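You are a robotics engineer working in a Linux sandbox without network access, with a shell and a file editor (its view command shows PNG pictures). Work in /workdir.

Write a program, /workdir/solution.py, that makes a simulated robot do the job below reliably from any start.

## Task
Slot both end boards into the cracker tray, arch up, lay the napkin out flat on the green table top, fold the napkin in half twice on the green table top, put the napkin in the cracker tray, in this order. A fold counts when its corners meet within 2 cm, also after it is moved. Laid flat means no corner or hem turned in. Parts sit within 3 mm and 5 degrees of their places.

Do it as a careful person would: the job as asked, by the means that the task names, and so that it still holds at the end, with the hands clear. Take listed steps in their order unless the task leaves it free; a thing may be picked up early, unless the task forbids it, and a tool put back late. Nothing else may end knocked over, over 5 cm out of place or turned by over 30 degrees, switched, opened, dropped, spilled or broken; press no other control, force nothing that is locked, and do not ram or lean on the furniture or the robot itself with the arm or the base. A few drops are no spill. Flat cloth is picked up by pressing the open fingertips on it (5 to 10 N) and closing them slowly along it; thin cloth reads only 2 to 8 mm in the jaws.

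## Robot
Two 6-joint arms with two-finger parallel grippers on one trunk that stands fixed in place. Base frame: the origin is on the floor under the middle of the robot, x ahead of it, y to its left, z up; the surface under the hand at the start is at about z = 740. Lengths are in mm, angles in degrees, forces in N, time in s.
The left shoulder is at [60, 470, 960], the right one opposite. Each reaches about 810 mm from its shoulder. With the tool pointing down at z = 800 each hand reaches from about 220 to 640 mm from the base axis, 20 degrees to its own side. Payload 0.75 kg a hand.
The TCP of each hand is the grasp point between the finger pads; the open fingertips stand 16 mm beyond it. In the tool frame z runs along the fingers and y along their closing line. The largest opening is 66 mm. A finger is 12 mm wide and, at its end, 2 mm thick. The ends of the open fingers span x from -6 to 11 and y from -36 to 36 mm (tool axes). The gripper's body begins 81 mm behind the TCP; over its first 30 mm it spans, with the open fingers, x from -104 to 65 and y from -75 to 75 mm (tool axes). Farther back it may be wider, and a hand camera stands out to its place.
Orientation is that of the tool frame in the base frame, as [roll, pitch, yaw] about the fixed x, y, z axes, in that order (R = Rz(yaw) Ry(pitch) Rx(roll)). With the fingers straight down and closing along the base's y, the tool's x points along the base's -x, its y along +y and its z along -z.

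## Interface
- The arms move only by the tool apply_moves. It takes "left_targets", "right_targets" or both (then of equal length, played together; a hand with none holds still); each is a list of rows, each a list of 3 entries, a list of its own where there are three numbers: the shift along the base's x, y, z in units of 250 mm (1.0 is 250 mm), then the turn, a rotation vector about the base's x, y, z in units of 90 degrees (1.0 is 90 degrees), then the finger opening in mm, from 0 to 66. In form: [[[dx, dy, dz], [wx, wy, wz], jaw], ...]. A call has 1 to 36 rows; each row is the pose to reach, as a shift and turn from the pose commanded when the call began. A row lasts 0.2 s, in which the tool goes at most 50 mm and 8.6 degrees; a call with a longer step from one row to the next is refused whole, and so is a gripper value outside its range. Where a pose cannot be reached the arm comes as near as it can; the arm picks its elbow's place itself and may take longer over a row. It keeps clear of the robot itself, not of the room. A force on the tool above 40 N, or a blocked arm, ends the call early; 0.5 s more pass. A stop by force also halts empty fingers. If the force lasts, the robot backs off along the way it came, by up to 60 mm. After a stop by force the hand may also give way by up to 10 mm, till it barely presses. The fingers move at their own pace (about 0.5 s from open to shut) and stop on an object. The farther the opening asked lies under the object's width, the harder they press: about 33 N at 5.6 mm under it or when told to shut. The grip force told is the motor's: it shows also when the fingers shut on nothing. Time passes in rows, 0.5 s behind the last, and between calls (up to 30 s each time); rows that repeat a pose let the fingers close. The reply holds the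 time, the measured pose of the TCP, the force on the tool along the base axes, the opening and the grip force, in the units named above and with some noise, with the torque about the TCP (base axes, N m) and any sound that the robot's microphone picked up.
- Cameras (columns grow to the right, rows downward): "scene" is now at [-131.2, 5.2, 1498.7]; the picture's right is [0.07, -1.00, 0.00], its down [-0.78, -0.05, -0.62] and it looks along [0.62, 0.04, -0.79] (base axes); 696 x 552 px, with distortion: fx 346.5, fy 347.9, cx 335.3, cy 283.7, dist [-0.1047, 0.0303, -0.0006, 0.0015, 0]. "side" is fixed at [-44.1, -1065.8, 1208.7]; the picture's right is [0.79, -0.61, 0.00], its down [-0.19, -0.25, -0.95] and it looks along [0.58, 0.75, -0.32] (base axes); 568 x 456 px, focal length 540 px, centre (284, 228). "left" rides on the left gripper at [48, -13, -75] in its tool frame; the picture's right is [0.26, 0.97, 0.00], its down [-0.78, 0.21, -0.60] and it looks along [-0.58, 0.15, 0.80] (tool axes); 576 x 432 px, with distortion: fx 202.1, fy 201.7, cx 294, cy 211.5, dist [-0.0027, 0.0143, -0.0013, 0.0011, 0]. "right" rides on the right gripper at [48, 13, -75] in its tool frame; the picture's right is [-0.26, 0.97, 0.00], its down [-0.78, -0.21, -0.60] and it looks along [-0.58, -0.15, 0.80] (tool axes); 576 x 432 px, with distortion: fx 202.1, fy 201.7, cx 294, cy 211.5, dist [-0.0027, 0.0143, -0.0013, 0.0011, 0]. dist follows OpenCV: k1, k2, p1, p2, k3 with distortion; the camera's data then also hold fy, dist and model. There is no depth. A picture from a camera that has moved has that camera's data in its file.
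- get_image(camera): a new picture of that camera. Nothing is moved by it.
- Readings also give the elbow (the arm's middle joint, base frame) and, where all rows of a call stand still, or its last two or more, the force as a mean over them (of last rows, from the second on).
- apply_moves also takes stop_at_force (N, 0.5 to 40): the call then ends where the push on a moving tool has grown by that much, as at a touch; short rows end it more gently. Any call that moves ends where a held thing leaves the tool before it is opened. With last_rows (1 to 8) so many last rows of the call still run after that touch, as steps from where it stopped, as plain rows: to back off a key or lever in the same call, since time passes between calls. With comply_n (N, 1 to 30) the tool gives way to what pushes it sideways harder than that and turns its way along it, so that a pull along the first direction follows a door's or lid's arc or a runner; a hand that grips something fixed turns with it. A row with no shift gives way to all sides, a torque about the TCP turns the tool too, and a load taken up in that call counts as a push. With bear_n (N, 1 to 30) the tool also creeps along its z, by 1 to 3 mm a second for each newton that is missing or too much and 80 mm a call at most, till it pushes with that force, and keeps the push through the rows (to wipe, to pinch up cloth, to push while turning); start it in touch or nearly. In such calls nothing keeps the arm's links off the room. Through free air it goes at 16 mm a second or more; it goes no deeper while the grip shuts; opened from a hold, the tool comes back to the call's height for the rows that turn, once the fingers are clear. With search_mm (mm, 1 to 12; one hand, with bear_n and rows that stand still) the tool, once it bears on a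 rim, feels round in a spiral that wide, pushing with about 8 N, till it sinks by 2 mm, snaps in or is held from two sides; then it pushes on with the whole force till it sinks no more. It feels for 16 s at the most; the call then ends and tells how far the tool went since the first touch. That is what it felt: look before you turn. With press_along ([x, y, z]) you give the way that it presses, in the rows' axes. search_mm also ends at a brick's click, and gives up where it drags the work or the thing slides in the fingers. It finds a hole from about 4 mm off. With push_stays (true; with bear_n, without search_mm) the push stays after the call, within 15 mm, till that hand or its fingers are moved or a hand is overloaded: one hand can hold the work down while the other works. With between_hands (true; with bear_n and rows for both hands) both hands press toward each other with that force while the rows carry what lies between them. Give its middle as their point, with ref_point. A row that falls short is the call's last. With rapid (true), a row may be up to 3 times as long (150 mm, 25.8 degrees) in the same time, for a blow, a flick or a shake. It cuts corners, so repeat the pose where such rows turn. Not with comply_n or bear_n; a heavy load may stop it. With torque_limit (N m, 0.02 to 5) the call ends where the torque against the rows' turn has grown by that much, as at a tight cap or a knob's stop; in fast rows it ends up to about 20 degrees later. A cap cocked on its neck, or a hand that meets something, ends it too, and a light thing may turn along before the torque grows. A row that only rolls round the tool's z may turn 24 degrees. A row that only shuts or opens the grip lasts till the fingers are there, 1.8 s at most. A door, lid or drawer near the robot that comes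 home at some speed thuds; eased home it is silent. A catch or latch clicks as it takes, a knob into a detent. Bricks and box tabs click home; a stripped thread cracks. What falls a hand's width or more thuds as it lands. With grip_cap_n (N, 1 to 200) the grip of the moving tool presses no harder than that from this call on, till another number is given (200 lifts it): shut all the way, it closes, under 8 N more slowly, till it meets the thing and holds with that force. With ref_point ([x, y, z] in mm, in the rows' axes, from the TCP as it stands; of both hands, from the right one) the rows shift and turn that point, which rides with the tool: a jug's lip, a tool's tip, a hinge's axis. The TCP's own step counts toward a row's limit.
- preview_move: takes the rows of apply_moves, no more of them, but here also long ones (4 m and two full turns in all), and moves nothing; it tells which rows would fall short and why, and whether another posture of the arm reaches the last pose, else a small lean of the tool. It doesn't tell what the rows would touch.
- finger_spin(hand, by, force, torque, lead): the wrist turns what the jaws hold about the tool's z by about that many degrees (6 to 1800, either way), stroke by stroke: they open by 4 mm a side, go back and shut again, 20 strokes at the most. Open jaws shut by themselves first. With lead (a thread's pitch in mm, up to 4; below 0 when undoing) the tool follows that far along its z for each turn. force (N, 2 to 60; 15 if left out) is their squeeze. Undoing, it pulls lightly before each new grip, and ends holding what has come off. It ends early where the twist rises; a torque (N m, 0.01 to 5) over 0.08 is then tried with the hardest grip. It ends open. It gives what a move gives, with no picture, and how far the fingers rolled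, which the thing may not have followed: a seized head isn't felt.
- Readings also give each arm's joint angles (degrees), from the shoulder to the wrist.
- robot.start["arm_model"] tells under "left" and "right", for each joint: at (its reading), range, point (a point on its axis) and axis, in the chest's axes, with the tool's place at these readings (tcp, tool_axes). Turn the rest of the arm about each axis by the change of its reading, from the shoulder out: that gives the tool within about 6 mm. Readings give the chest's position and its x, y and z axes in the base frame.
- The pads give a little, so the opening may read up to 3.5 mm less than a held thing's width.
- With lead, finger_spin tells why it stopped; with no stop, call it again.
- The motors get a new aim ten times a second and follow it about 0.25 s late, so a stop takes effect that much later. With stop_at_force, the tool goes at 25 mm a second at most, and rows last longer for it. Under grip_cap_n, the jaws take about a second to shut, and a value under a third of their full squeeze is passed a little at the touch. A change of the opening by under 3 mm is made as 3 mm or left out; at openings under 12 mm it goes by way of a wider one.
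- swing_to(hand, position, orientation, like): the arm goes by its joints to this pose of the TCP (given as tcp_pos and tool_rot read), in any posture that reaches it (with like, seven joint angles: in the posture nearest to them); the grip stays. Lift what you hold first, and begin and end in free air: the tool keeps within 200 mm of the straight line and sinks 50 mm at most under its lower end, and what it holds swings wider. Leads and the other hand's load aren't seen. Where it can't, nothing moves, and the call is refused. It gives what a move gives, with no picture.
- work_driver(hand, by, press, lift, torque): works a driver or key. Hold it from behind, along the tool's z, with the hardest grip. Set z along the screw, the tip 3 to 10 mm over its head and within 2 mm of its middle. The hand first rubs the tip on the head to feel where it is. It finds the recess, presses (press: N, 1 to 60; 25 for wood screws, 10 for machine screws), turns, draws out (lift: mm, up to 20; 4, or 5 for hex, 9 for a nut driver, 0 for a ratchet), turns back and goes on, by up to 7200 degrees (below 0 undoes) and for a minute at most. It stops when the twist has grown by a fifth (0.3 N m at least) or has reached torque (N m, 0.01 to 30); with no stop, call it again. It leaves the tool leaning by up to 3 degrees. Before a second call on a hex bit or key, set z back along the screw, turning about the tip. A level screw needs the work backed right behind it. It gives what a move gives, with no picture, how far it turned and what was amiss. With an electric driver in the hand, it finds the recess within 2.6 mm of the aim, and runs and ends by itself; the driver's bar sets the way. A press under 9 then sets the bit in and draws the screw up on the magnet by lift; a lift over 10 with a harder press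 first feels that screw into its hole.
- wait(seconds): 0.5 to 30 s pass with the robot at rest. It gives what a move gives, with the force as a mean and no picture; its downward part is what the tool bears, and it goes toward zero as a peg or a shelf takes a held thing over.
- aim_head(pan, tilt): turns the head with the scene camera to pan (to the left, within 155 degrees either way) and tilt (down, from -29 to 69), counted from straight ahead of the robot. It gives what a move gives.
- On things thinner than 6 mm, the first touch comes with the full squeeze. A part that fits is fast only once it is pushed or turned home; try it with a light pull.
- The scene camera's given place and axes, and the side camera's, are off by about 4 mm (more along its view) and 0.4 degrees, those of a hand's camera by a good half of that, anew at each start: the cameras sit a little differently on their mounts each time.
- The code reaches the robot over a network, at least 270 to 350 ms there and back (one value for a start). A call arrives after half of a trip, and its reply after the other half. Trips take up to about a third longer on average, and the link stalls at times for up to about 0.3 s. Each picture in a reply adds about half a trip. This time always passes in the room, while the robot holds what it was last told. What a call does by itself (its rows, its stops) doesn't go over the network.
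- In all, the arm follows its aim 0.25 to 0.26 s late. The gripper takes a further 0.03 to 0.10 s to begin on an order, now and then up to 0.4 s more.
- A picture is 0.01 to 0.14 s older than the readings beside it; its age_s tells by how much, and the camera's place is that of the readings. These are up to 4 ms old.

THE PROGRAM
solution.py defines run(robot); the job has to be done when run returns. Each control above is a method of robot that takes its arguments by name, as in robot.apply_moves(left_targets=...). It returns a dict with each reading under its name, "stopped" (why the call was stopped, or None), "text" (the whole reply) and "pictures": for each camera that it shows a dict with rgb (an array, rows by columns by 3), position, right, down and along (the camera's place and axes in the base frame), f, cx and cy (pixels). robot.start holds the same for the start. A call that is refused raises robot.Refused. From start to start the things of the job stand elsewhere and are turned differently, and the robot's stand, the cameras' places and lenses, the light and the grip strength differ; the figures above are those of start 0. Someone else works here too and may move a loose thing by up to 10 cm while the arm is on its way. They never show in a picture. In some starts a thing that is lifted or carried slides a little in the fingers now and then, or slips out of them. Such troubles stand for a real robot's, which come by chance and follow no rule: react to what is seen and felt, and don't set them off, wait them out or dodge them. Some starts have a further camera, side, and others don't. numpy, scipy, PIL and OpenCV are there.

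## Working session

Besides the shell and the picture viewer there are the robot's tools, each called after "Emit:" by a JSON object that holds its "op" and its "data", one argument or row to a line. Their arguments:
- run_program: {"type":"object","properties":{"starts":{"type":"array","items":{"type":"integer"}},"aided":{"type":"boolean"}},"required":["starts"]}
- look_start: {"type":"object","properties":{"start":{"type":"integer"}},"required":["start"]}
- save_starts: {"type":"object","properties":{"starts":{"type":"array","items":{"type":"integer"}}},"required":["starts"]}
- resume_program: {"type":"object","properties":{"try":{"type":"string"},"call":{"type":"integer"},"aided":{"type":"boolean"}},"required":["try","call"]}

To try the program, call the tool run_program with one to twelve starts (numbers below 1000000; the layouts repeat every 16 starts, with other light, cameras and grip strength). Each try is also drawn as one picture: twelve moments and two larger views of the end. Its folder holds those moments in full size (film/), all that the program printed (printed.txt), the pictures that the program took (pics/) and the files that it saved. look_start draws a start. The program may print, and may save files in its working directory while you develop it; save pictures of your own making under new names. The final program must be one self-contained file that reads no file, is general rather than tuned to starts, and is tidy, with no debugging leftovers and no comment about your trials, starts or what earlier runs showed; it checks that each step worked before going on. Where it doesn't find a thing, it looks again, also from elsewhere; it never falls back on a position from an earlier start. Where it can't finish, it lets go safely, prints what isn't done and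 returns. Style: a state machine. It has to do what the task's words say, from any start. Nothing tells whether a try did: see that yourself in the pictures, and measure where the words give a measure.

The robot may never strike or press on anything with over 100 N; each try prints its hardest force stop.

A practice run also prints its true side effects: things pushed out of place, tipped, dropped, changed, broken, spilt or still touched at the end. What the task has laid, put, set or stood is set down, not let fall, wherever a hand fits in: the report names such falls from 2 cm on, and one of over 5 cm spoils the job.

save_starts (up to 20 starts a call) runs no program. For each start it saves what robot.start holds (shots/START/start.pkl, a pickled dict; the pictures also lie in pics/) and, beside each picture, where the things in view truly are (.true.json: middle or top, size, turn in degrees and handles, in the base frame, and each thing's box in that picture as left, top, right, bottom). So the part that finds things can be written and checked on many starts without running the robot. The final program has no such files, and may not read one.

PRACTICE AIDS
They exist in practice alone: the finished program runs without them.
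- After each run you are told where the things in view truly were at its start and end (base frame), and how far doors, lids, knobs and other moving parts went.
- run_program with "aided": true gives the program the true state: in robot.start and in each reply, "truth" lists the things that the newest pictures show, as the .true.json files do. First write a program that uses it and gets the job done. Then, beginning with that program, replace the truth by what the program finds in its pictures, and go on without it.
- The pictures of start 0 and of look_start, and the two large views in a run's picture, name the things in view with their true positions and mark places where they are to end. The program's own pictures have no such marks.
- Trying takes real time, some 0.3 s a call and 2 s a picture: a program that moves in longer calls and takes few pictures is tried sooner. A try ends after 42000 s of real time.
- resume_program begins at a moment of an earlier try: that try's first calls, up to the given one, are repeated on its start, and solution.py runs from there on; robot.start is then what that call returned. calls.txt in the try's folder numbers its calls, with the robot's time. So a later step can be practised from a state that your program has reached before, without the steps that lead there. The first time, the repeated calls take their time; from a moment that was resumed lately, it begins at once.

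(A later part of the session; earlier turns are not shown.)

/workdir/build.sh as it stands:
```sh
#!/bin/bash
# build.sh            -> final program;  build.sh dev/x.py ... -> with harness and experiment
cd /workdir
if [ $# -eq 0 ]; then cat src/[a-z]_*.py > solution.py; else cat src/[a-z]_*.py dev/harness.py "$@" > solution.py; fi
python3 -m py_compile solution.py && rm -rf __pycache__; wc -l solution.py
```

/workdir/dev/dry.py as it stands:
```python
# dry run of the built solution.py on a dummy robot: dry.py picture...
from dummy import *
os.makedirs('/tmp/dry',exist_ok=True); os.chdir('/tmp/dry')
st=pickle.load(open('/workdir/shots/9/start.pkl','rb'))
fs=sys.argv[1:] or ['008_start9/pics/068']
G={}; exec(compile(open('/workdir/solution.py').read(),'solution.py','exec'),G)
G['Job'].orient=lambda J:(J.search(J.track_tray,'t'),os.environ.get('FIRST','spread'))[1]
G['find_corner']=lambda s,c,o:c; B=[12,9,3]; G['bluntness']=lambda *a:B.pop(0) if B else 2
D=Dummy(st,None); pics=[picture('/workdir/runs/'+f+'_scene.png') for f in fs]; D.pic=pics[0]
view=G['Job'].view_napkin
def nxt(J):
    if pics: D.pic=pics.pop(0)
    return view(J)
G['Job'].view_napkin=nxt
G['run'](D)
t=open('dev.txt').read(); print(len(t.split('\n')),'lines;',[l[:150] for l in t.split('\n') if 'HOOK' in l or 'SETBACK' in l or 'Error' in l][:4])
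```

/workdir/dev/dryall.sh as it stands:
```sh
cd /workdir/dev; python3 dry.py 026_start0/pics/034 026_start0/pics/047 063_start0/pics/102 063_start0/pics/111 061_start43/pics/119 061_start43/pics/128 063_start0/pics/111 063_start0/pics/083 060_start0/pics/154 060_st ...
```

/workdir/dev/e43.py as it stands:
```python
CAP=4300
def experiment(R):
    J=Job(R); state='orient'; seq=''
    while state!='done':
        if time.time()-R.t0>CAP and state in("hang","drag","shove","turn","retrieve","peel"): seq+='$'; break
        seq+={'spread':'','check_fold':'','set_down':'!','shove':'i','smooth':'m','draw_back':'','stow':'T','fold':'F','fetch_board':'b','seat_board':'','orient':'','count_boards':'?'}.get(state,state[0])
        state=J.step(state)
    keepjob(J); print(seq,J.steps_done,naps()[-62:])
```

```bash
cd /workdir; cat src/f_boards.py src/d_survey.py
```

```text
# ---------------------------------------------------------------- the end boards

GRIP_Z, BOARD_JAW, SLOT_DEPTH, CARRY_LIFT = BOARD_HEIGHT - 13, 30.0, WALL_TOP - TRAY_FLOOR, 84.0
GRIPS = [(yaw, lean, along) for yaw in (0, 180) for lean in (30, 35, 20, 10, 0) for along in (0, -15, 15, -30, 30, -42, 42)]


def board_grip(yaw, lean, along):
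    """The tool on a board's top edge, in the board's axes."""
    return tool_pose([along, 0, GRIP_Z], yaw, lean) @ pose([-PAD_X, 0, 0])


def keeps_clear(T, gap, bodies, margin=4.0):
    points = apply(T, hand_points(gap))
    low = points[points[:, 2] < PLATFORM_TOP + 2 + margin]
    return not np.any(low[:, 0] < PLATFORM_X + 2 + margin) and all(body.clearance(points) > margin for body in bodies)


def ease(arm, T, heights, least=2.0):
    """A cost that grows toward the end of the arm's reach at a pose and these heights over it; inf beyond."""
    slack = min(arm.slack(shifted(T, UP * height)) for height in heights)
    return np.inf if slack < least else (max(9 - slack, 0) / 4) ** 2


def tipped_poses(arm, board, grip, height):
    """(cost, tool pose, degrees) for a grip on a board that is tipped toward the robot about this height."""
    pivot = pose(UP * height)
    for tipped in (0, 4, 8, 12, 18, 26):
        T = board @ pivot @ pose(rotation=rot_x(tipped)) @ inverse(pivot) @ grip
        cost = ease(arm, T, (0, 45)) + (tipped / 6) ** 2 + 8 * (tipped > 8)
        if cost < np.inf:
            yield cost, T, tipped
        if cost < 0.5:
            return


def ways_to_take(arm, board, others, grips=GRIPS):
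    """(cost, tool pose, opening, grip) for a board in the rack."""
    found = []
    for yaw, lean, along in grips:
        grip = board_grip(yaw, lean, along)
        for cost, T, tipped in tipped_poses(arm, board, grip, 25):
            if keeps_clear(T, BOARD_JAW, others):
                found.append((cost + ((lean - 30) / 25) ** 2 + (along / 40) ** 2, T, BOARD_JAW + 0.7 * tipped, grip))
    return sorted(found, key=lambda way: way[0])


def ways_to_seat(arm, start, grip, tray, side, margin):
    """(cost, the board's pose in the tray's axes) for a board held with this grip, coming from the start pose."""
    found = []
    for half_turn in (0, 180):
        seat = slot_pose(side) @ pose(rotation=rot_z(half_turn))
        T = tray[0].frame.world @ seat @ grip
        cost = ease(arm, T, (0, CARRY_LIFT), max(margin / 2, 0))
        if cost < np.inf and keeps_clear(T, BOARD_JAW, tray, margin):
            cost += 2 * (not keeps_clear(T, BOARD_JAW, tray, margin + 6))
            roll = arm.joints(T)[5]
            found.append((cost + (max(abs(roll) - 110, 0) / 50) ** 2 + abs(roll - arm.joints(start)[5]) / 150, seat))
    return sorted(found, key=lambda way: way[0])


def plan_fetch(arm, rack, tray, side):
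    """The best (tool pose, opening) that takes the rack's nearest board so that it can go into this slot."""
    plans = []
    for cost, T, jaw, grip in ways_to_take(arm, rack[1].frame.world, rack[2:] + tray)[:30]:
        plans += [(cost + way[0], T, jaw) for way in ways_to_seat(arm, T, grip, tray, side, 4.0)[:1]]
    if not plans:
        raise Setback("the board is out of reach")
    return min(plans, key=lambda plan: plan[0])[1:]


def plan_pull(arm, rack, grip, tray, table, before):
    """The least (move in its own axes, tool pose) that brings the rack within easy reach, after the moves before."""
    home, options = rack[0].frame.world, []
    outline = np.array([[x, y, 0] for x in np.linspace(-118, 118, 9) for y in (-40, 40)])
    walls = Body(Solid([box([-125, 125], [-128, 128], [-50, 50])]), tray[0].frame)
    margin = min(walls.clearance(apply(home, outline)) - 1, 10)
    tallest = max(table.at(table.height, apply(home, outline)).max(), TABLE_Z + LOW_THINGS)
    for shift, swing in itertools.product((0, 10, 20, 30, 38, 55, 75), (0, -7, 7, -14, 14, -21, 21)):
        move = pose([0, -shift, 0], rot_z(swing))
        T, (distance, angle) = home @ move, apart(before @ move, pose())
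        held = min(tipped_poses(arm, T @ rack[1].frame.local, grip, 8), key=lambda way: way[0], default=None)
        if (held is None or walls.clearance(apply(T, outline)) < margin
                or table.at(table.height, apply(T, outline)).max() > tallest):
            continue
        cost = 0.5 * held[0] + 3 * (shift != 0 or swing != 0) + (distance / 25) ** 2 + (angle / 15) ** 2
        cost += 30 * (distance > 42 or angle > 24)
        if len(rack) == 3:
            ways = ways_to_take(arm, T @ rack[2].frame.guess, tray, GRIPS[::3])
            cost += ways[0][0] if ways else 60
        options.append((cost, move, held[1]))
    return min(options, key=lambda option: option[0])[1:] if options else (pose(), None)


class Joiner:
    """Moves boards from the rack into the tray with one hand, watching with its camera and the scene camera."""

    def __init__(self, rig, arm):
        self.rig, self.arm = rig, arm
        self.drift, self.grip = np.eye(4), None

    def look(self):
        return [self.rig.look(self.arm, 1.5, 0.5), self.rig.look()]

    def measure(self, shots, bodies, others=()):
        """Fits bodies to the pictures and notes how far the hand truly is from its reading; returns the agreements."""
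        scores = fit(shots, bodies, others, outline=(9, 5), edge=(3, 2, 1.5))
        self.drift = self.arm.pose @ inverse(shots[0].hand.world)
        return scores

    def go(self, path, **options):
        return self.rig.move({self.arm: [self.drift @ T for T in path]}, **options)

    def back_off(self):
        self.rig.grip([self.arm], BOARD_JAW)
        self.rig.move({self.arm: self.arm.nearest(shifted(self.arm.pose, UP * 55))}, speed=110)
        self.grip = None

    def holds(self):
        return 5.0 < self.arm.gap < 13.0

    def take(self, rack, T, jaw, tray):
        """Shuts the fingers on the rack's nearest board; returns the rack's bodies as seen from close by."""
        rig, arm = self.rig, self.arm
        on_board = inverse(rack[1].frame.world) @ T
        rig.travel({arm: shifted(T, UP * 45)}, jaw=jaw, height=880)
        rack = rack_bodies(rack[0].frame.world, [np.sign(body.frame.guess[1, 3]) for body in rack[1:]])
        scores = self.measure(self.look(), rack, tray)
        if scores[:, 1].mean() < 0.45:
            raise Setback("the board is not where it was")
        over, T = (arm.nearest(self.drift @ shifted(rack[1].frame.world @ on_board, UP * height)) for height in (30, 0))
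        if rig.move({arm: [over, T]}, speed=70, hold=1)["stopped"]:
            self.back_off()
            raise Setback("the fingers met something on the way to the board")
        rig.settle({arm: T})
        rig.grip([arm], 0.0)
        if not self.holds():
            self.back_off()
            raise Setback("the fingers did not get hold of the board")
        seen = inverse(rack[1].frame.world) @ inverse(self.drift) @ arm.pose
        yaw = 0 if seen[0, 0] > 0 else 180
        lean = math.degrees(math.atan2(seen[0, 2], -seen[2, 2])) * (1 if yaw == 0 else -1)
        self.grip = tool_pose(seen[:3, 3] * [1, 0, 1], yaw, lean)
        return rack

    def pull(self, T):
        """Slides the rack over the table by the board that is held in it."""
        self.go([shifted(inverse(self.drift) @ self.arm.pose, UP * 1.5), shifted(T, UP * 1.5)], speed=45, hold=1)

    def lift(self):
        """Draws the board straight up to the height at which it is carried."""
        arm, start = self.arm, self.arm.pose
        rise = TABLE_Z + RACK_FLOOR + GRIP_Z + CARRY_LIFT - start[2, 3]
        if rise > 45:
            self.rig.move({arm: shifted(start, UP * 20)}, speed=50)
            self.rig.move({arm: [arm.nearest(shifted(start, UP * height)) for height in (45, rise)]}, speed=120)
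        if not self.holds():
            raise Setback("the board slipped from the fingers")

    def board_in_hand(self, shots, others):
        """The held board as the pictures show it: where it was gripped, or else where it has slid to."""
        best, at_pads = (0.0, None), pose(self.grip[:3, 3])
        for drop, tilt in itertools.product((0, 9, -9, 18), (0, 10, -10, 22, -22)):
            slid = inverse(self.grip) @ at_pads @ pose(-UP * drop, rot_y(tilt)) @ inverse(at_pads)
            board = Body(BOARD, Frame(slid, Play([5, 0.3, 4], [0.4, 3, 0.4]), Frame(self.arm.pose)))
            _, score = best_fit(shots, [[board]], others, outline=(9, 5), edge=(3, 2), likeness=board_likeness)
            best = max(best, (score, board.frame.local), key=lambda found: found[0])
            if score > 0.6:
                break
        if best[0] < 0.3:
            raise Setback("the board is not to be seen in the fingers")
        return Body(BOARD, Frame(best[1], Play([4, 0.3, 4], [0.4, 3, 0.4]), shots[0].hand))

    def aim(self, tray, seated):
        """Measures the tray and the board in the hand anew; returns the tray's bodies."""
        shots, tray = self.look(), tray_bodies(tray[0].frame.world, seated)
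        board = self.board_in_hand(shots, tray)
        scores = self.measure(shots, tray + [board])
        self.grip = inverse(board.frame.local)
        if scores[:, 0].max() < 0.5:
            raise Setback("the tray is not where it was")
        return tray

    def seat(self, tray, seat, seated):
        """Enters one end of the board, lays it against the wall, then levels the board and presses it down."""
        def at(height, along=0.0, tilt=0.0):
            return tray[0].frame.world @ seat @ pose([along * end, 0, height], rot_y(tilt * end)) @ self.grip

        rig, arm, end = self.rig, self.arm, np.sign(self.grip[0, 0])
        self.drift = np.eye(4)
        rig.travel({arm: at(SLOT_DEPTH + 20)}, height=TABLE_Z + GRIP_Z + CARRY_LIFT)
        for _ in range(3):
            tray = self.aim(tray, seated)
            goal = self.drift @ at(SLOT_DEPTH + 20)
            if np.dot(apart(arm.pose, goal), [1.0, 2.0]) < 12:
                break
            if not keeps_clear(at(0), BOARD_JAW, tray, -2.0):
                raise Setback("the board has turned too far in the fingers")
            rig.move({arm: goal}, speed=80)
        self.go([at(SLOT_DEPTH + 12, -2.5, 3.5)], speed=60, hold=1)
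        rig.settle({arm: self.drift @ at(SLOT_DEPTH + 12, -2.5, 3.5)}, 1.2)
        way = [at(SLOT_DEPTH - 3, -2.5, 3.5), at(SLOT_DEPTH - 3, 1.8, 3.5), at(SLOT_DEPTH - 12, 1.5)]
        if not self.go(way, speed=22, hold=1, stop_at_force=22)["stopped"]:
            self.go([at(12, 1.5)], speed=25, stop_at_force=22)
            rig.play({arm: [(arm.q, 0.0)] * 6}, bear_n=9, press_along=DOWN)
        if self.holds() and (inverse(self.drift) @ arm.pose)[2, 3] < at(7)[2, 3]:
            tray = self.aim(tray, seated)
            off = inverse(at(0) @ inverse(self.grip)) @ inverse(self.drift) @ arm.pose @ inverse(self.grip)
            feet = apply(off, box([-BOARD_HALF, BOARD_HALF], [0], [0]))
            if np.abs(feet[:, 1]).max() < 4 and feet[:, 2].max() < 4:
                self.back_off()
                return tray
        rig.move({arm: arm.nearest(shifted(arm.pose, UP * 45))}, speed=70)
        raise Setback("the board did not go into its slot")

    def stand_in(self, tray):
        """Stands the held board on the tray's floor, across its corners, and lets go."""
        poses = [tray[0].frame.world @ pose(UP * TRAY_FLOOR, rot_z(yaw)) @ self.grip for yaw in (45, 135, 225, 315)]
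        T = max(poses, key=self.arm.slack)
        self.rig.travel({self.arm: shifted(T, UP * 30)}, height=TABLE_Z + GRIP_Z + CARRY_LIFT + 20)
        self.rig.move({self.arm: T}, speed=25, stop_at_force=10)
        self.back_off()


# ---------------------------------------------------------------- the things, and finding them

WALL_TOP, TRAY_FLOOR, SLOT_Y, TRAY_INSIDE = 42.0, 8.0, 116.0, 104.0
BOARD_HALF, BOARD_HEIGHT, RACK_FLOOR, RACK_PITCH = 114.0, 58.0, 6.0, 22.0


def tray_parts():
    parts = [box([-125, 125], [-128, 128], [0, TRAY_FLOOR])]
    for sx in (1, -1):
        parts.append(box([115 * sx, 125 * sx], [-128, 128], [0, WALL_TOP]))
        for sy in (1, -1):
            for back, face, lip in ((128, 121.9, 123.9), (104, 110.1, 108.1)):
                xs = [107 * sx, 116 * sx]
                parts.append(np.vstack([box(xs, [back * sy, face * sy], [1, WALL_TOP - 6]),
                                        box(xs, [back * sy, lip * sy], [WALL_TOP])]))
    return parts


TRAY = Solid(tray_parts())
BOARD = Solid([np.vstack([box([-BOARD_HALF, BOARD_HALF], [-5, 5], [0, 36]),
                          box([-50, 50], [-5, 5], [BOARD_HEIGHT])])], 4.0)
RACK = Solid([box([-60, 60], [-38, 38], [0, RACK_FLOOR])]
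             + [box([-60, 60], ys, [0, 18]) for ys in ([-38, -28.3], [-15.7, 15.7], [28.3, 38])])


class Chart:
    """A level grid over the table, with rows along x and columns along y."""

    def __init__(self, x=(150, 1000), y=(-700, 750), cell=3.0):
        self.origin, self.cell = np.array([x[0], y[0]], float), cell
        self.x, self.y = np.meshgrid(np.arange(*x, cell), np.arange(*y, cell), indexing="ij")

    def pixels(self, shot, z):
        points = np.c_[self.x.ravel(), self.y.ravel(), np.full(self.x.size, z)]
        return shot.pixels(points).reshape(*self.x.shape, 2)

    def place(self, cells, z=TABLE_Z):
        """Base-frame points of (row, column) pairs."""
        cells = np.asarray(cells, float)
        return np.concatenate([self.origin + cells * self.cell, np.full(cells.shape[:-1] + (1,), z)], axis=-1)

    def cells(self, points):
        return (np.asarray(points, float)[..., :2] - self.origin) / self.cell

    def value(self, image, points):
        return ndimage.map_coordinates(np.asarray(image, np.float32), self.cells(points).T, order=1)

    def polygon(self, points):
        """The cells within the convex hull of these points."""
        mask = np.zeros(self.x.shape, np.uint8)
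        cv2.fillConvexPoly(mask, cv2.convexHull(np.round(self.cells(points)[:, ::-1] * 16).astype(np.int32)), 1, shift=4)
        return mask > 0


def patches(mask):
    """The connected parts of a mask, the largest first."""
    labels, count = ndimage.label(mask)
    sizes = np.bincount(labels.ravel(), minlength=count + 1)[1:]
    return [labels == k + 1 for k in np.argsort(-sizes)[:8]]


def green_likeness(shot):
    sunlight = 0.3 * np.clip(shot.yellow, 0, 0.2) + 0.1 * np.clip(shot.light - 1.15, 0, 0.3)
    return (np.clip((0.11 + sunlight - shot.red) / 0.04, 0, 1) * np.clip((shot.light - 0.3) / 0.1, 0, 1)
            * np.clip((shot.yellow + 0.2) / 0.06, 0, 1))


def table_region(shot, chart):
    """The bare green on the chart, and the whole table top that it spans."""
    pixels = chart.pixels(shot, TABLE_Z)
    green = ndimage.binary_opening((shot.sample(green_likeness(shot), pixels) > 0.5) & shot.clear(pixels), iterations=2)
    parts = patches(green)
    if not parts:
        raise Setback("the green table top is not in view")
    green = np.any([p for p in parts if p.sum() > 0.03 * parts[0].sum()], axis=0)
    corners = cv2.boxPoints(cv2.minAreaRect(np.argwhere(green).astype(np.float32)))
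    return green, chart.polygon(chart.place(corners))


def on_table(T, shift=15.0, twist=5.0):
    """A frame that is free to slide and turn on the table."""
    return Frame(pose([T[0, 3], T[1, 3], TABLE_Z], rot_z(yaw_of(T))), Play([shift, shift, 0], [0, 0, twist]))


def best_fit(shots, candidates, others=(), **options):
    """Fits each candidate list of bodies, leaving the cameras as they were; returns the best list and its agreement."""
    cameras, results = [shot.frame for shot in shots], []
    for bodies in candidates:
        for shot, camera in zip(shots, cameras):
            shot.frame = Frame(camera.world, camera.play and Play(camera.play.spread[:3], camera.play.spread[3:]))
        results.append((fit(shots, bodies, others, **options).mean(), bodies))
    for shot, camera in zip(shots, cameras):
        shot.frame = camera
    score, bodies = max(results, key=lambda result: result[0])
    return bodies, score


def rectangles(chart, votes, length, width, yaws):
    """(score, pose) of the best place at each yaw for a rectangle with votes inside it and none round it."""
    found, size = [], math.ceil((math.hypot(length, width) / 2 + 35) / chart.cell)
    for yaw in yaws:
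        grid = np.stack(np.mgrid[-size:size + 1, -size:size + 1], axis=-1) * chart.cell @ rot_z(yaw)[:2, :2]
        beyond = (np.abs(grid) - [length / 2, width / 2]).max(axis=-1)
        stencil = np.where(beyond < 0, 1.0, np.where(beyond < 23, -1.2, 0)).astype(np.float32)
        score = cv2.filter2D(votes.astype(np.float32), -1, stencil, borderType=cv2.BORDER_CONSTANT)
        found.append((score.max(), pose(chart.place(np.unravel_index(score.argmax(), score.shape)), rot_z(yaw))))
    return sorted(found, key=lambda item: -item[0])


def slot_pose(side):
    """A seated board in the tray's axes; side is -1 or 1 along the tray's y."""
    return pose([0, side * SLOT_Y, TRAY_FLOOR])


def tray_bodies(T, seated):
    """The tray near this pose, with boards in these slots."""
    frame = on_table(T)
    return [Body(TRAY, frame)] + [
        Body(BOARD, Frame(slot_pose(side), Play([0.7, 0.7, 0.2], [1, 0.1, 0.1]), frame)) for side in seated]


def find_tray(shot, seated=()):
    """The tray's pose from a picture of the whole table, or None."""
    chart = Chart(cell=5.0)
    table = ndimage.binary_dilation(table_region(shot, chart)[1], iterations=2)
    pixels = chart.pixels(shot, TABLE_Z + 20)
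    votes = np.where(shot.clear(pixels), (shot.sample(wood_likeness(shot), pixels) - 0.5) * table, 0)
    T = rectangles(chart, votes, 254, 254, range(0, 90, 5))[0][1]
    quarters = (0, 90, 180, 270) if len(seated) == 1 else (0, 90)
    candidates = [tray_bodies(T @ pose(rotation=rot_z(quarter)), seated) for quarter in quarters]
    bodies, score = best_fit([shot], candidates, outline=(10, 6, 3), edge=(2, 1.5))
    return bodies[0].frame.world if score > 0.5 else None


def seated_boards(shot, tray):
    """The slots of the tray at this pose in which the picture shows a board."""
    seated = []
    for side in (-1, 1):
        bodies = tray_bodies(tray, [side])
        if best_fit([shot], [bodies[1:]], bodies[:1], edge=(2, 1.5))[1] > 0.6:
            seated.append(side)
    return seated


def rack_bodies(T, sides):
    """The rack near this pose, with a board in these of its slots (-1 and 1 along its y)."""
    frame = on_table(T, 20, 8)
    return [Body(RACK, frame)] + [
        Body(BOARD, Frame(pose([0, side * RACK_PITCH, RACK_FLOOR]), Play([8, 0.7, 0.1], [2, 0.1, 0.3]), frame))
        for side in sides]


def find_rack(shot, sides, tray):
    """The bodies of the rack and its boards (its y points away from the robot) beside the tray's, or None."""
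    chart = Chart(cell=4.0)
    pixels = chart.pixels(shot, TABLE_Z + 35)
    table = table_region(shot, chart)[1] & ~chart.polygon(apply(tray[0].frame.world, box([-135, 135], [-140, 140], [0])))
    votes = np.where(shot.clear(pixels), np.where(table, shot.sample(board_likeness(shot), pixels), 0) - 0.35, 0)
    candidates = []
    for _, T in rectangles(chart, votes, 215, 10 + 40 * len(sides), range(-180, 0, 6))[:2]:
        candidates += [rack_bodies(T @ pose([0, off - RACK_PITCH * np.mean(sides), 0]), sides) for off in (-10, 0, 10)]
    bodies, score = best_fit([shot], candidates, tray, outline=(8, 5, 3), edge=(2, 1.5))
    return bodies if score > 0.45 else None


def measure_mount(shot, arm):
    """Where the hand's camera sits, from the fingers' outline in its picture."""
    camera, hidden = shot.frame, shot.hidden
    shot.frame, shot.hidden = Frame(camera.guess, Play([1.6, 1.6, 3.0])), np.zeros_like(hidden)
    blades = [Body(Solid([part], 2.0, above=-14.0), Frame(pose())) for part in finger_parts([BLADE], arm.gap)]
    score = fit([shot], blades, outline=(14, 8, 4), edge=(2.5, 2), likeness=finger_likeness).mean()
    change, shot.frame, shot.hidden = shot.frame.play.change[:3], camera, hidden
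    return change if score > 0.45 else None


def calibrate(rig, scene, views, tray):
    """Finds joint offsets and camera mounts from views of the tray; views are (arm, joint readings, shot, mount)."""
    joints = {arm: [Play(0, np.eye(3)[axis] * spread) for axis, spread in zip(JOINT_AXES, (1.2, 0.6, 0.6, 3, 2, 3))]
              for arm in (rig.left, rig.right)}
    seen = {arm: [m for a, _, _, m in views if a is arm and m is not None] for arm in joints}
    mounts = {arm: (pose(np.median(seen[arm], axis=0)), Play([0.5, 0.5, 0.8], 0.25)) if seen[arm]
              else (pose(), Play([1.6, 1.6, 3.0], 0.25)) for arm in joints}
    body = Body(TRAY, on_table(tray))
    shots = [shot for _, _, shot, _ in views]
    singly = [shot.frame for shot in shots]
    for arm, q, shot, _ in views:
        links = [pose(SHOULDER[arm.name], rot_z(q[0])), pose((0, 0, 0), rot_y(q[1])), pose(UPPER_ARM, rot_y(q[2])),
                 pose(UP * FOREARM, rot_z(q[3])), pose((0, 0, 0), rot_y(q[4])), pose((0, 0, 0), rot_z(q[5]))]
        frame = None
        for link, play in zip(links, joints[arm]):
            frame = Frame(link, play, frame)
        hand = Frame(pose(UP * WRIST_TO_TCP), Play(0.5, 0.2), frame)
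        shot.frame = Frame(shot.frame.guess @ mounts[arm][0], mounts[arm][1], hand)
    scene.frame = Frame(scene.frame.guess, Play([2.5, 2.5, 5.0], 0.3))
    measures = []
    for shot, frame in zip(shots, singly):
        chain, shot.frame = shot.frame, Frame(frame.world)
        measures.append(Edges(shot, body, [body]))
        measures[-1].seek_edge(2)
        shot.frame = chain
    for scale in (30, 8, 2):
        adjust(measures, scale)
    fit([scene], [Body(TRAY, Frame(body.frame.world))], outline=(5, 3), edge=())
    scores = fit([scene] + shots, [body], edge=(2, 1.5))
    if scores.min() < 0.45:
        kept = [view for view, score in zip(views, scores[1:]) if score > scores[1:].min()]
        if len(kept) < 4:
            raise Setback("the views of the tray do not agree")
        for shot, frame in zip(shots, singly):
            shot.frame = frame
        return calibrate(rig, scene, kept, tray)
    for arm in joints:
        arm.offsets = np.array([play.change[3 + axis] for axis, play in zip(JOINT_AXES, joints[arm])])
        arm.mount = mounts[arm][0] @ mounts[arm][1].matrix
    rig.head_error, rig.head_doubt = scene.frame.play.matrix, (1.0, 0.12)
    return body.frame.world
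```

```bash
cd /workdir; sed -i 's#060_start0/pics/165 #060_start0/pics/165 060_start0/pics/165 #' dev/dryall.sh; sed -i 's/CAP=4300/CAP=4000/' dev/e43.py; ./build.sh dev/trace.py dev/e43.py; sh dev/dryall.sh; cp -r src src_067
```

```text
2723 solution.py
hditiFagTi 4 unseen
calls 139 sim 304 real 31
119 lines; []
```

Emit:
{"op": "run_program", "data": {
  "starts": [64,65,66,67,68,70,71,74,76,77,78,79],
  "aided": true
}}

```text
start 64: the program ran to its end; ended at 477 s after 211 calls; force stops 0; side effects: none; picture: runs/067_start64/film.png
truly, at the start (base frame, mm): cracker tray middle [418.0, -350.0, 761.0], turned -8.0 degrees; end board middle [612.0, -293.0, 775.0], turned -100.0 degrees; end board middle [655.0, -301.0, 775.0], turned -100.0 degrees; napkin middle [425.0, 376.0, 759.0], its own corners [[376.0, 390.0, 740.0], [350.0, 308.0, 741.0], [526.0, 376.0, 741.0], [437.0, 501.0, 741.0]], 28% lying open; green table top top [595.0, 40.0, 740.0], turned -90.0 degrees; cracker tray top [418.0, -350.0, 748.0], turned -8.0 degrees
truly, at the end (base frame, mm): cracker tray middle [417.0, -350.0, 761.0], turned -8.0 degrees; end board middle [401.0, -464.0, 777.0], turned -8.0 degrees; end board middle [432.0, -234.0, 777.0], turned -8.0 degrees; napkin middle [434.0, -355.0, 757.0], its own corners [[378.0, -251.0, 753.0], [362.0, -274.0, 749.0], [412.0, -241.0, 753.0], [385.0, -252.0, 749.0]], 24% lying open; green table top top [595.0, 40.0, 740.0], turned -90.0 degrees; cracker tray top [417.0, -350.0, 748.0], turned -8.0 degrees; wooden piston middle [400.0, -635.0, 763.0], turned -90.0 degrees; pineapple pulp bundle middle [365.0, -740.0, 763.0], turned -90.0 degrees; small saucer middle [365.0, -740.0, 748.0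], turned -90.0 degrees; perforated sleeve middle [535.0, -665.0, 775.0], turned -90.0 degrees
seat_board: the board did not go into its slot
b?bdhtiFaagTi 4 2,-241,13) (385,-252,9) top 42 open 0.24 d [ 8 28 29 32 35 60]
calls 211 sim 476 real 3552

start 65: the program ran to its end; ended at 675 s after 236 calls; force stops 0; side effects: none; picture: runs/067_start65/film.png
truly, at the start (base frame, mm): cracker tray middle [449.0, -191.0, 761.0], turned -166.0 degrees; end board middle [701.0, -272.0, 775.0], turned -118.0 degrees; end board middle [740.0, -292.0, 775.0], turned -118.0 degrees; napkin middle [422.0, 371.0, 758.0], its own corners [[381.0, 409.0, 741.0], [324.0, 338.0, 741.0], [523.0, 323.0, 741.0], [490.0, 479.0, 741.0]], 28% lying open; green table top top [645.0, 40.0, 740.0], turned -90.0 degrees; cracker tray top [449.0, -191.0, 748.0], turned -166.0 degrees; pineapple pulp bundle middle [415.0, -740.0, 763.0], turned -90.0 degrees; small saucer middle [415.0, -740.0, 748.0], turned -90.0 degrees; juice glass middle [395.0, -855.0, 765.0], turned -90.0 degrees; wooden piston middle [450.0, -635.0, 763.0], turned -90.0 degrees; perforated sleeve middle [585.0, -665.0, 775.0], turned -90.0 degrees; juice pan middle [569.0, -815.0, 753.0], turned -90.0 degrees
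truly, at the end (base frame, mm): cracker tray middle [452.0, -192.0, 761.0], turned -167.0 degrees; end board middle [425.0, -79.0, 777.0], turned -166.0 degrees; end board middle [479.0, -304.0, 777.0], turned -167.0 degrees; napkin middle [499.0, 127.0, 743.0], its own corners [[323.0, 295.0, 741.0], [325.0, -32.0, 741.0], [671.0, -46.0, 741.0], [624.0, 269.0, 753.0]], 91% lying open; green table top top [645.0, 40.0, 740.0], turned -90.0 degrees; cracker tray top [452.0, -192.0, 748.0], turned -167.0 degrees; wooden piston middle [450.0, -635.0, 763.0], turned -90.0 degrees; pineapple pulp bundle middle [415.0, -740.0, 763.0], turned -90.0 degrees; small saucer middle [415.0, -740.0, 748.0], turned -90.0 degrees
bbdhhhhithithith$ 1 6,1) (624,269,13) top 19 open 0.91 d [302 319 327 346 424 487]
calls 236 sim 675 real 4426

start 66: the program ran to its end; ended at 477 s after 204 calls; force stops 0; side effects: none; picture: runs/067_start66/film.png
truly, at the start (base frame, mm): cracker tray middle [420.0, -344.0, 761.0], turned 176.0 degrees; end board middle [635.0, -310.0, 775.0], turned -120.0 degrees; end board middle [673.0, -332.0, 775.0], turned -120.0 degrees; napkin middle [454.0, 333.0, 758.0], its own corners [[426.0, 385.0, 741.0], [341.0, 343.0, 741.0], [533.0, 252.0, 741.0], [528.0, 413.0, 743.0]], 29% lying open; green table top top [595.0, 40.0, 740.0], turned -90.0 degrees; cracker tray top [420.0, -344.0, 748.0], turned 176.0 degrees; pineapple pulp bundle middle [365.0, -740.0, 763.0], turned -90.0 degrees; small saucer middle [365.0, -740.0, 748.0], turned -90.0 degrees; juice glass middle [345.0, -855.0, 765.0], turned -90.0 degrees; wooden piston middle [400.0, -635.0, 763.0], turned -90.0 degrees; perforated sleeve middle [535.0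, -665.0, 775.0], turned -90.0 degrees; juice pan middle [519.0, -815.0, 753.0], turned -90.0 degrees; press frame middle [472.0, -1040.0, 858.0], turned -90.0 degrees
truly, at the end (base frame, mm): cracker tray middle [418.0, -344.0, 761.0], turned 177.0 degrees; end board middle [413.0, -459.0, 777.0], turned -3.0 degrees; end board middle [426.0, -228.0, 777.0], turned -3.0 degrees; napkin middle [429.0, -356.0, 753.0], its own corners [[347.0, -270.0, 750.0], [351.0, -272.0, 749.0], [353.0, -269.0, 750.0], [395.0, -354.0, 750.0]], 23% lying open; green table top top [595.0, 40.0, 740.0], turned -90.0 degrees; cracker tray top [418.0, -344.0, 748.0], turned 177.0 degrees; wooden piston middle [400.0, -635.0, 763.0], turned -90.0 degrees; pineapple pulp bundle middle [365.0, -740.0, 763.0], turned -90.0 degrees; small saucer middle [365.0, -740.0, 748.0], turned -90.0 degrees; perforated sleeve middle [535.0, -665.0, 775.0], turned -90.0 degrees
bbdhhhiFaagTi 4 ,-269,10) (395,-354,10) top 38 open 0.23 d [ 4  5  6 93 95 97]
calls 204 sim 476 real 3403

start 67: the program ran to its end; ended at 666 s after 271 calls; force stops 0; side effects: none; picture: runs/067_start67/film.png
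truly, at the start (base frame, mm): cracker tray middle [424.0, -257.0, 761.0], turned -95.0 degrees; end board middle [646.0, -157.0, 775.0], turned -86.0 degrees; end board middle [690.0, -154.0, 775.0], turned -86.0 degrees; napkin middle [503.0, 404.0, 756.0], its own corners [[455.0, 439.0, 740.0], [428.0, 331.0, 741.0], [617.0, 362.0, 741.0], [581.0, 530.0, 741.0]], 32% lying open; green table top top [595.0, 90.0, 740.0], turned -90.0 degrees; cracker tray top [424.0, -257.0, 748.0], turned -95.0 degrees; pineapple pulp bundle middle [365.0, -690.0, 763.0], turned -90.0 degrees; small saucer middle [365.0, -690.0, 748.0], turned -90.0 degrees; juice glass middle [345.0, -805.0, 765.0], turned -90.0 degrees; wooden piston middle [400.0, -585.0, 763.0], turned -90.0 degrees; perforated sleeve middle [535.0, -615.0, 775.0], turned -90.0 degrees; juice pan middle [519.0, -765.0, 753.0], turned -90.0 degrees; press frame middle [472.0, -990.0, 858.0], turned -90.0 degrees
truly, at the end (base frame, mm): cracker tray middle [424.0, -257.0, 761.0], turned -95.0 degrees; end board middle [309.0, -248.0, 777.0], turned -95.0 degrees; end board middle [540.0, -266.0, 777.0], turned -95.0 degrees; napkin middle [441.0, -264.0, 756.0], its own corners [[379.0, -158.0, 749.0], [365.0, -205.0, 763.0], [394.0, -163.0, 760.0], [374.0, -177.0, 751.0]], 24% lying open; green table top top [595.0, 90.0, 740.0], turned -90.0 degrees; cracker tray top [424.0, -257.0, 748.0], turned -95.0 degrees; wooden piston middle [400.0, -585.0, 763.0], turned -90.0 degrees; pineapple pulp bundle middle [365.0, -690.0, 763.0], turned -90.0 degrees; small saucer middle [365.0, -690.0, 748.0], turned -90.0 degrees; perforated sleeve middle [535.0, -615.0, 775.0], turned -90.0 degrees; juice glass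 middle [345.0, -805.0, 765.0], turned -90.0 degrees
seat_board: the board did not go into its slot
hang: the napkin slipped from the fingers
b?bdhh!pdhhtiFaagTi 4 ,-163,20) (374,-177,11) top 57 open 0.24 d [19 20 26 32 51 51]
calls 271 sim 665 real 4986

start 68: the program ran to its end; ended at 509 s after 200 calls; force stops 0; side effects: none; picture: runs/067_start68/film.png
truly, at the start (base frame, mm): cracker tray middle [351.0, -256.0, 761.0], turned -86.0 degrees; end board middle [565.0, -134.0, 775.0], turned -111.0 degrees; end board middle [606.0, -149.0, 775.0], turned -111.0 degrees; napkin middle [397.0, 352.0, 759.0], its own corners [[378.0, 427.0, 741.0], [302.0, 354.0, 741.0], [480.0, 277.0, 741.0], [510.0, 408.0, 741.0]], 26% lying open; green table top top [545.0, 90.0, 740.0], turned -90.0 degrees; cracker tray top [351.0, -256.0, 748.0], turned -86.0 degrees; pineapple pulp bundle middle [315.0, -690.0, 763.0], turned -90.0 degrees; small saucer middle [315.0, -690.0, 748.0], turned -90.0 degrees; wooden piston middle [350.0, -585.0, 763.0], turned -90.0 degrees; perforated sleeve middle [485.0, -615.0, 775.0], turned -90.0 degrees; juice glass middle [295.0, -805.0, 765.0], turned -90.0 degrees; juice pan middle [469.0, -765.0, 753.0], turned -90.0 degrees; press frame middle [422.0, -990.0, 858.0], turned -90.0 degrees
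truly, at the end (base frame, mm): cracker tray middle [348.0, -256.0, 761.0], turned -86.0 degrees; end board middle [232.0, -263.0, 777.0], turned -86.0 degrees; end board middle [463.0, -248.0, 777.0], turned -86.0 degrees; napkin middle [339.0, -266.0, 752.0], its own corners [[405.0, -177.0, 751.0], [397.0, -176.0, 752.0], [404.0, -164.0, 749.0], [403.0, -165.0, 750.0]], 25% lying open; green table top top [545.0, 90.0, 740.0], turned -90.0 degrees; cracker tray top [348.0, -256.0, 748.0], turned -86.0 degrees; wooden piston middle [350.0, -585.0, 763.0], turned -90.0 degrees; pineapple pulp bundle middle [315.0, -690.0, 763.0], turned -90.0 degrees; small saucer middle [315.0, -690.0, 748.0], turned -90.0 degrees; perforated sleeve middle [485.0, -615.0, 775.0], turned -90.0 degrees; juice glass middle [295.0, -805.0, 765.0], turned -90.0 degrees
bbdhhhiFaagTi 4 4,-164,9) (403,-165,10) top 33 open 0.25 d [ 2  8 12 13 13 14]
calls 200 sim 508 real 3622

start 70: the program ran to its end; ended at 648 s after 246 calls; force stops 0; side effects: none; picture: runs/067_start70/film.png
truly, at the start (base frame, mm): cracker tray middle [352.0, -332.0, 761.0], turned -84.0 degrees; end board middle [595.0, -253.0, 775.0], turned -81.0 degrees; end board middle [638.0, -246.0, 775.0], turned -81.0 degrees; napkin middle [344.0, 309.0, 760.0], its own corners [[311.0, 363.0, 741.0], [245.0, 282.0, 742.0], [453.0, 275.0, 741.0], [368.0, 401.0, 743.0]], 25% lying open; green table top top [545.0, 90.0, 740.0], turned -90.0 degrees; cracker tray top [352.0, -332.0, 748.0], turned -84.0 degrees; pineapple pulp bundle middle [315.0, -690.0, 763.0], turned -90.0 degrees; small saucer middle [315.0, -690.0, 748.0], turned -90.0 degrees; juice glass middle [295.0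, -805.0, 765.0], turned -90.0 degrees; wooden piston middle [350.0, -585.0, 763.0], turned -90.0 degrees; perforated sleeve middle [485.0, -615.0, 775.0], turned -90.0 degrees; juice pan middle [469.0, -765.0, 753.0], turned -90.0 degrees; press frame middle [422.0, -990.0, 858.0], turned -90.0 degrees
truly, at the end (base frame, mm): cracker tray middle [354.0, -332.0, 761.0], turned -84.0 degrees; end board middle [240.0, -345.0, 777.0], turned -84.0 degrees; end board middle [470.0, -319.0, 777.0], turned -84.0 degrees; napkin middle [396.0, 74.0, 744.0], its own corners [[585.0, 207.0, 741.0], [238.0, 221.0, 741.0], [245.0, -124.0, 741.0], [567.0, -1.0, 741.0]], 80% lying open; green table top top [545.0, 90.0, 740.0], turned -90.0 degrees; cracker tray top [354.0, -332.0, 748.0], turned -84.0 degrees; wooden piston middle [350.0, -585.0, 763.0], turned -90.0 degrees; pineapple pulp bundle middle [315.0, -690.0, 763.0], turned -90.0 degrees; small saucer middle [315.0, -690.0, 748.0], turned -90.0 degrees; perforated sleeve middle [485.0, -615.0, 775.0], turned -90.0 degrees; juice glass middle [295.0, -805.0, 765.0], turned -90.0 degrees
hang: the napkin slipped from the fingers
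bbdh!pdhddhddhhititit$ 1 124,1) (567,-1,1) top 29 open 0.80 d [209 345 345 347 397 475]
calls 246 sim 647 real 4065

start 71: the program ran to its end; ended at 489 s after 214 calls; force stops 0; side effects: none; picture: runs/067_start71/film.png
truly, at the start (base frame, mm): cracker tray middle [462.0, -347.0, 761.0], turned 92.0 degrees; end board middle [663.0, -233.0, 775.0], turned -81.0 degrees; end board middle [706.0, -226.0, 775.0], turned -81.0 degrees; napkin middle [449.0, 323.0, 758.0], its own corners [[412.0, 355.0, 741.0], [344.0, 309.0, 742.0], [527.0, 256.0, 741.0], [544.0, 413.0, 741.0]], 28% lying open; green table top top [645.0, 40.0, 740.0], turned -90.0 degrees; cracker tray top [462.0, -347.0, 748.0], turned 92.0 degrees; pineapple pulp bundle middle [415.0, -740.0, 763.0], turned -90.0 degrees; small saucer middle [415.0, -740.0, 748.0], turned -90.0 degrees; juice glass middle [395.0, -855.0, 765.0], turned -90.0 degrees; wooden piston middle [450.0, -635.0, 763.0], turned -90.0 degrees; perforated sleeve middle [585.0, -665.0, 775.0], turned -90.0 degrees; juice pan middle [569.0, -815.0, 753.0], turned -90.0 degrees
truly, at the end (base frame, mm): cracker tray middle [465.0, -346.0, 761.0], turned 93.0 degrees; end board middle [349.0, -350.0, 777.0], turned -87.0 degrees; end board middle [581.0, -340.0, 777.0], turned -87.0 degrees; napkin middle [483.0, -350.0, 754.0], its own corners [[411.0, -259.0, 753.0], [402.0, -279.0, 750.0], [406.0, -258.0, 750.0], [407.0, -259.0, 752.0]], 24% lying open; green table top top [645.0, 40.0, 740.0], turned -90.0 degrees; cracker tray top [465.0, -346.0, 748.0], turned 93.0 degrees; wooden piston middle [450.0, -635.0, 763.0], turned -90.0 degrees; pineapple pulp bundle middle [415.0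, -740.0, 763.0], turned -90.0 degrees; small saucer middle [415.0, -740.0, 748.0], turned -90.0 degrees
bbdhhiFagTi 4 ,-258,10) (407,-259,12) top 40 open 0.24 d [ 2  4  6 21 21 22]
calls 214 sim 489 real 3720

start 74: the program ran to its end; ended at 628 s after 238 calls; force stops 0; side effects: none; picture: runs/067_start74/film.png
truly, at the start (base frame, mm): cracker tray middle [358.0, -330.0, 761.0], turned -94.0 degrees; end board middle [549.0, -142.0, 775.0], turned -101.0 degrees; end board middle [592.0, -151.0, 775.0], turned -101.0 degrees; napkin middle [368.0, 307.0, 759.0], its own corners [[337.0, 347.0, 741.0], [260.0, 296.0, 741.0], [458.0, 227.0, 741.0], [481.0, 399.0, 762.0]], 30% lying open; green table top top [545.0, 40.0, 740.0], turned -90.0 degrees; cracker tray top [358.0, -330.0, 748.0], turned -94.0 degrees; pineapple pulp bundle middle [315.0, -740.0, 763.0], turned -90.0 degrees; small saucer middle [315.0, -740.0, 748.0], turned -90.0 degrees; wooden piston middle [350.0, -635.0, 763.0], turned -90.0 degrees; perforated sleeve middle [485.0, -665.0, 775.0], turned -90.0 degrees; juice glass middle [295.0, -855.0, 765.0], turned -90.0 degrees; juice pan middle [469.0, -815.0, 753.0], turned -90.0 degrees; leaflet middle [734.0, 78.0, 873.0], turned -91.0 degrees; press frame middle [422.0, -1040.0, 858.0], turned -90.0 degrees
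truly, at the end (base frame, mm): cracker tray middle [358.0, -330.0, 761.0], turned -94.0 degrees; end board middle [242.0, -323.0, 777.0], turned -94.0 degrees; end board middle [475.0, -337.0, 777.0], turned -94.0 degrees; napkin middle [492.0, 162.0, 749.0], its own corners [[434.0, 279.0, 742.0], [532.0, 309.0, 741.0], [569.0, -12.0, 741.0], [501.0, 243.0, 748.0]], 37% lying open; green table top top [545.0, 40.0, 740.0], turned -90.0 degrees; cracker tray top [358.0, -330.0, 748.0], turned -94.0 degrees; wooden piston middle [350.0, -635.0, 763.0], turned -90.0 degrees; pineapple pulp bundle middle [315.0, -740.0, 763.0], turned -90.0 degrees; perforated sleeve middle [485.0, -665.0, 775.0], turned -90.0 degrees; small saucer middle [315.0, -740.0, 748.0], turned -90.0 degrees
The napkin does not lie neatly folded; laying it out again.
hang: the napkin slipped from the fingers
bbdhthththiFpdhh!$ 1 12,1) (501,243,8) top 41 open 0.37 d [ 73  76 102 264 321 323]
calls 238 sim 628 real 4213

start 76: the program ran to its end; ended at 461 s after 196 calls; force stops 0; side effects: none; picture: runs/067_start76/film.png
truly, at the start (base frame, mm): cracker tray middle [409.0, -300.0, 761.0], turned -98.0 degrees; end board middle [644.0, -271.0, 775.0], turned -124.0 degrees; end board middle [681.0, -296.0, 775.0], turned -124.0 degrees; napkin middle [437.0, 291.0, 757.0], its own corners [[389.0, 340.0, 740.0], [327.0, 268.0, 742.0], [538.0, 235.0, 741.0], [494.0, 418.0, 741.0]], 33% lying open; green table top top [595.0, 40.0, 740.0], turned -90.0 degrees; cracker tray top [409.0, -300.0, 748.0], turned -98.0 degrees; pineapple pulp bundle middle [365.0, -740.0, 763.0], turned -90.0 degrees; small saucer middle [365.0, -740.0, 748.0], turned -90.0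 degrees; juice glass middle [345.0, -855.0, 765.0], turned -90.0 degrees; wooden piston middle [400.0, -635.0, 763.0], turned -90.0 degrees; perforated sleeve middle [535.0, -665.0, 775.0], turned -90.0 degrees; juice pan middle [519.0, -815.0, 753.0], turned -90.0 degrees; leaflet middle [761.0, 108.0, 873.0], turned -102.0 degrees
truly, at the end (base frame, mm): cracker tray middle [412.0, -298.0, 761.0], turned -98.0 degrees; end board middle [297.0, -281.0, 777.0], turned -98.0 degrees; end board middle [526.0, -314.0, 777.0], turned -98.0 degrees; napkin middle [427.0, -302.0, 752.0], its own corners [[375.0, -196.0, 752.0], [367.0, -208.0, 751.0], [364.0, -203.0, 749.0], [363.0, -204.0, 750.0]], 25% lying open; green table top top [595.0, 40.0, 740.0], turned -90.0 degrees; cracker tray top [412.0, -298.0, 748.0], turned -98.0 degrees; wooden piston middle [400.0, -635.0, 763.0], turned -90.0 degrees; pineapple pulp bundle middle [365.0, -740.0, 763.0], turned -90.0 degrees; small saucer middle [365.0, -740.0, 748.0], turned -90.0 degrees; perforated sleeve middle [535.0, -665.0, 775.0], turned -90.0 degrees
bbdhthFagTi 4 4,-203,9) (363,-204,10) top 31 open 0.25 d [ 2  6  6 13 14 15]
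calls 196 sim 460 real 3484

start 77: the program ran to its end; ended at 608 s after 256 calls; force stops 0; side effects: none; picture: runs/067_start77/film.png
truly, at the start (base frame, mm): cracker tray middle [363.0, -240.0, 761.0], turned -93.0 degrees; end board middle [573.0, -130.0, 775.0], turned -118.0 degrees; end board middle [612.0, -151.0, 775.0], turned -118.0 degrees; napkin middle [368.0, 427.0, 761.0], its own corners [[323.0, 471.0, 741.0], [273.0, 386.0, 748.0], [477.0, 423.0, 741.0], [433.0, 533.0, 741.0]], 24% lying open; green table top top [545.0, 90.0, 740.0], turned -90.0 degrees; cracker tray top [363.0, -240.0, 748.0], turned -93.0 degrees; pineapple pulp bundle middle [315.0, -690.0, 763.0], turned -90.0 degrees; small saucer middle [315.0, -690.0, 748.0], turned -90.0 degrees; wooden piston middle [350.0, -585.0, 763.0], turned -90.0 degrees; perforated sleeve middle [485.0, -615.0, 775.0], turned -90.0 degrees; juice glass middle [295.0, -805.0, 765.0], turned -90.0 degrees; juice pan middle [469.0, -765.0, 753.0], turned -90.0 degrees; press frame middle [422.0, -990.0, 858.0], turned -90.0 degrees
truly, at the end (base frame, mm): cracker tray middle [359.0, -241.0, 761.0], turned -94.0 degrees; end board middle [244.0, -232.0, 777.0], turned -94.0 degrees; end board middle [475.0, -247.0, 777.0], turned -94.0 degrees; napkin middle [313.0, 116.0, 750.0], its own corners [[278.0, 234.0, 761.0], [416.0, 58.0, 741.0], [274.0, -84.0, 741.0], [382.0, 39.0, 762.0]], 33% lying open; green table top top [545.0, 90.0, 740.0], turned -90.0 degrees; cracker tray top [359.0, -241.0, 748.0], turned -94.0 degrees; wooden piston middle [350.0, -585.0, 763.0], turned -90.0 degrees; pineapple pulp bundle middle [315.0, -690.0, 763.0], turned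 -90.0 degrees; small saucer middle [315.0, -690.0, 748.0], turned -90.0 degrees; perforated sleeve middle [485.0, -615.0, 775.0], turned -90.0 degrees; juice glass middle [295.0, -805.0, 765.0], turned -90.0 degrees
The napkin is not all in the tray; laying it out again.
bbdhhiFaagTir!pdh$ 1 84,1) (382,39,22) top 33 open 0.33 d [ 44 165 201 221 225 319]
calls 256 sim 607 real 4575

start 78: the program ran to its end; ended at 562 s after 226 calls; force stops 0; side effects: none; picture: runs/067_start78/film.png
truly, at the start (base frame, mm): cracker tray middle [420.0, -298.0, 761.0], turned -83.0 degrees; end board middle [648.0, -266.0, 775.0], turned -74.0 degrees; end board middle [690.0, -254.0, 775.0], turned -74.0 degrees; napkin middle [459.0, 288.0, 760.0], its own corners [[442.0, 351.0, 741.0], [354.0, 302.0, 744.0], [549.0, 203.0, 741.0], [567.0, 363.0, 741.0]], 26% lying open; green table top top [595.0, 40.0, 740.0], turned -90.0 degrees; cracker tray top [420.0, -298.0, 748.0], turned -83.0 degrees; pineapple pulp bundle middle [365.0, -740.0, 763.0], turned -90.0 degrees; small saucer middle [365.0, -740.0, 748.0], turned -90.0 degrees; wooden piston middle [400.0, -635.0, 763.0], turned -90.0 degrees; juice glass middle [345.0, -855.0, 765.0], turned -90.0 degrees; perforated sleeve middle [535.0, -665.0, 775.0], turned -90.0 degrees; juice pan middle [519.0, -815.0, 753.0], turned -90.0 degrees; press frame middle [472.0, -1040.0, 858.0], turned -90.0 degrees
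truly, at the end (base frame, mm): cracker tray middle [421.0, -295.0, 761.0], turned -83.0 degrees; end board middle [306.0, -307.0, 777.0], turned -83.0 degrees; end board middle [536.0, -281.0, 777.0], turned -83.0 degrees; napkin middle [435.0, -295.0, 752.0], its own corners [[350.0, -209.0, 749.0], [368.0, -208.0, 750.0], [355.0, -211.0, 753.0], [348.0, -214.0, 749.0]], 25% lying open; green table top top [595.0, 40.0, 740.0], turned -90.0 degrees; cracker tray top [421.0, -295.0, 748.0], turned -83.0 degrees; wooden piston middle [400.0, -635.0, 763.0], turned -90.0 degrees; pineapple pulp bundle middle [365.0, -740.0, 763.0], turned -90.0 degrees; small saucer middle [365.0, -740.0, 748.0], turned -90.0 degrees; perforated sleeve middle [535.0, -665.0, 775.0], turned -90.0 degrees
fetch_board: the board slipped from the fingers
b?bbdhhtiiFaagTi 4 5,-211,13) (348,-214,9) top 32 open 0.25 d [ 5  7  9 14 18 21]
calls 226 sim 562 real 3705

start 79: the program ran to its end; ended at 441 s after 177 calls; force stops 1, the hardest at 40 N; side effects: none; picture: runs/067_start79/film.png
truly, at the start (base frame, mm): cracker tray middle [360.0, -174.0, 761.0], turned -93.0 degrees; end board middle [586.0, -141.0, 775.0], turned -76.0 degrees; end board middle [629.0, -130.0, 775.0], turned -76.0 degrees; napkin middle [421.0, 405.0, 757.0], its own corners [[385.0, 453.0, 741.0], [315.0, 373.0, 741.0], [524.0, 367.0, 741.0], [532.0, 509.0, 745.0]], 30% lying open; green table top top [545.0, 90.0, 740.0], turned -90.0 degrees; cracker tray top [360.0, -174.0, 748.0], turned -93.0 degrees; pineapple pulp bundle middle [315.0, -690.0, 763.0], turned -90.0 degrees; perforated sleeve middle [485.0, -615.0, 775.0], turned -90.0 degrees; small saucer middle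 [315.0, -690.0, 748.0], turned -90.0 degrees; wooden piston middle [350.0, -585.0, 763.0], turned -90.0 degrees; juice glass middle [295.0, -805.0, 765.0], turned -90.0 degrees; juice pan middle [469.0, -765.0, 753.0], turned -90.0 degrees; leaflet middle [789.0, 90.0, 873.0], turned -90.0 degrees; press frame middle [422.0, -990.0, 858.0], turned -90.0 degrees
truly, at the end (base frame, mm): cracker tray middle [361.0, -173.0, 761.0], turned -93.0 degrees; end board middle [245.0, -168.0, 777.0], turned 87.0 degrees; end board middle [476.0, -178.0, 777.0], turned -93.0 degrees; napkin middle [375.0, -189.0, 753.0], its own corners [[309.0, -102.0, 752.0], [310.0, -88.0, 749.0], [312.0, -88.0, 749.0], [309.0, -100.0, 751.0]], 24% lying open; green table top top [545.0, 90.0, 740.0], turned -90.0 degrees; cracker tray top [361.0, -173.0, 748.0], turned -93.0 degrees; wooden piston middle [350.0, -585.0, 763.0], turned -90.0 degrees; pineapple pulp bundle middle [315.0, -690.0, 763.0], turned -90.0 degrees; small saucer middle [315.0, -690.0, 748.0], turned -90.0 degrees; perforated sleeve middle [485.0, -615.0, 775.0], turned -90.0 degrees; juice glass middle [295.0, -805.0, 765.0], turned -90.0 degrees
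bbdhhiFagTi 4 12,-88,9) (309,-100,11) top 39 open 0.24 d [ 2  2 12 13 14 15]
calls 177 sim 440 real 3094
```

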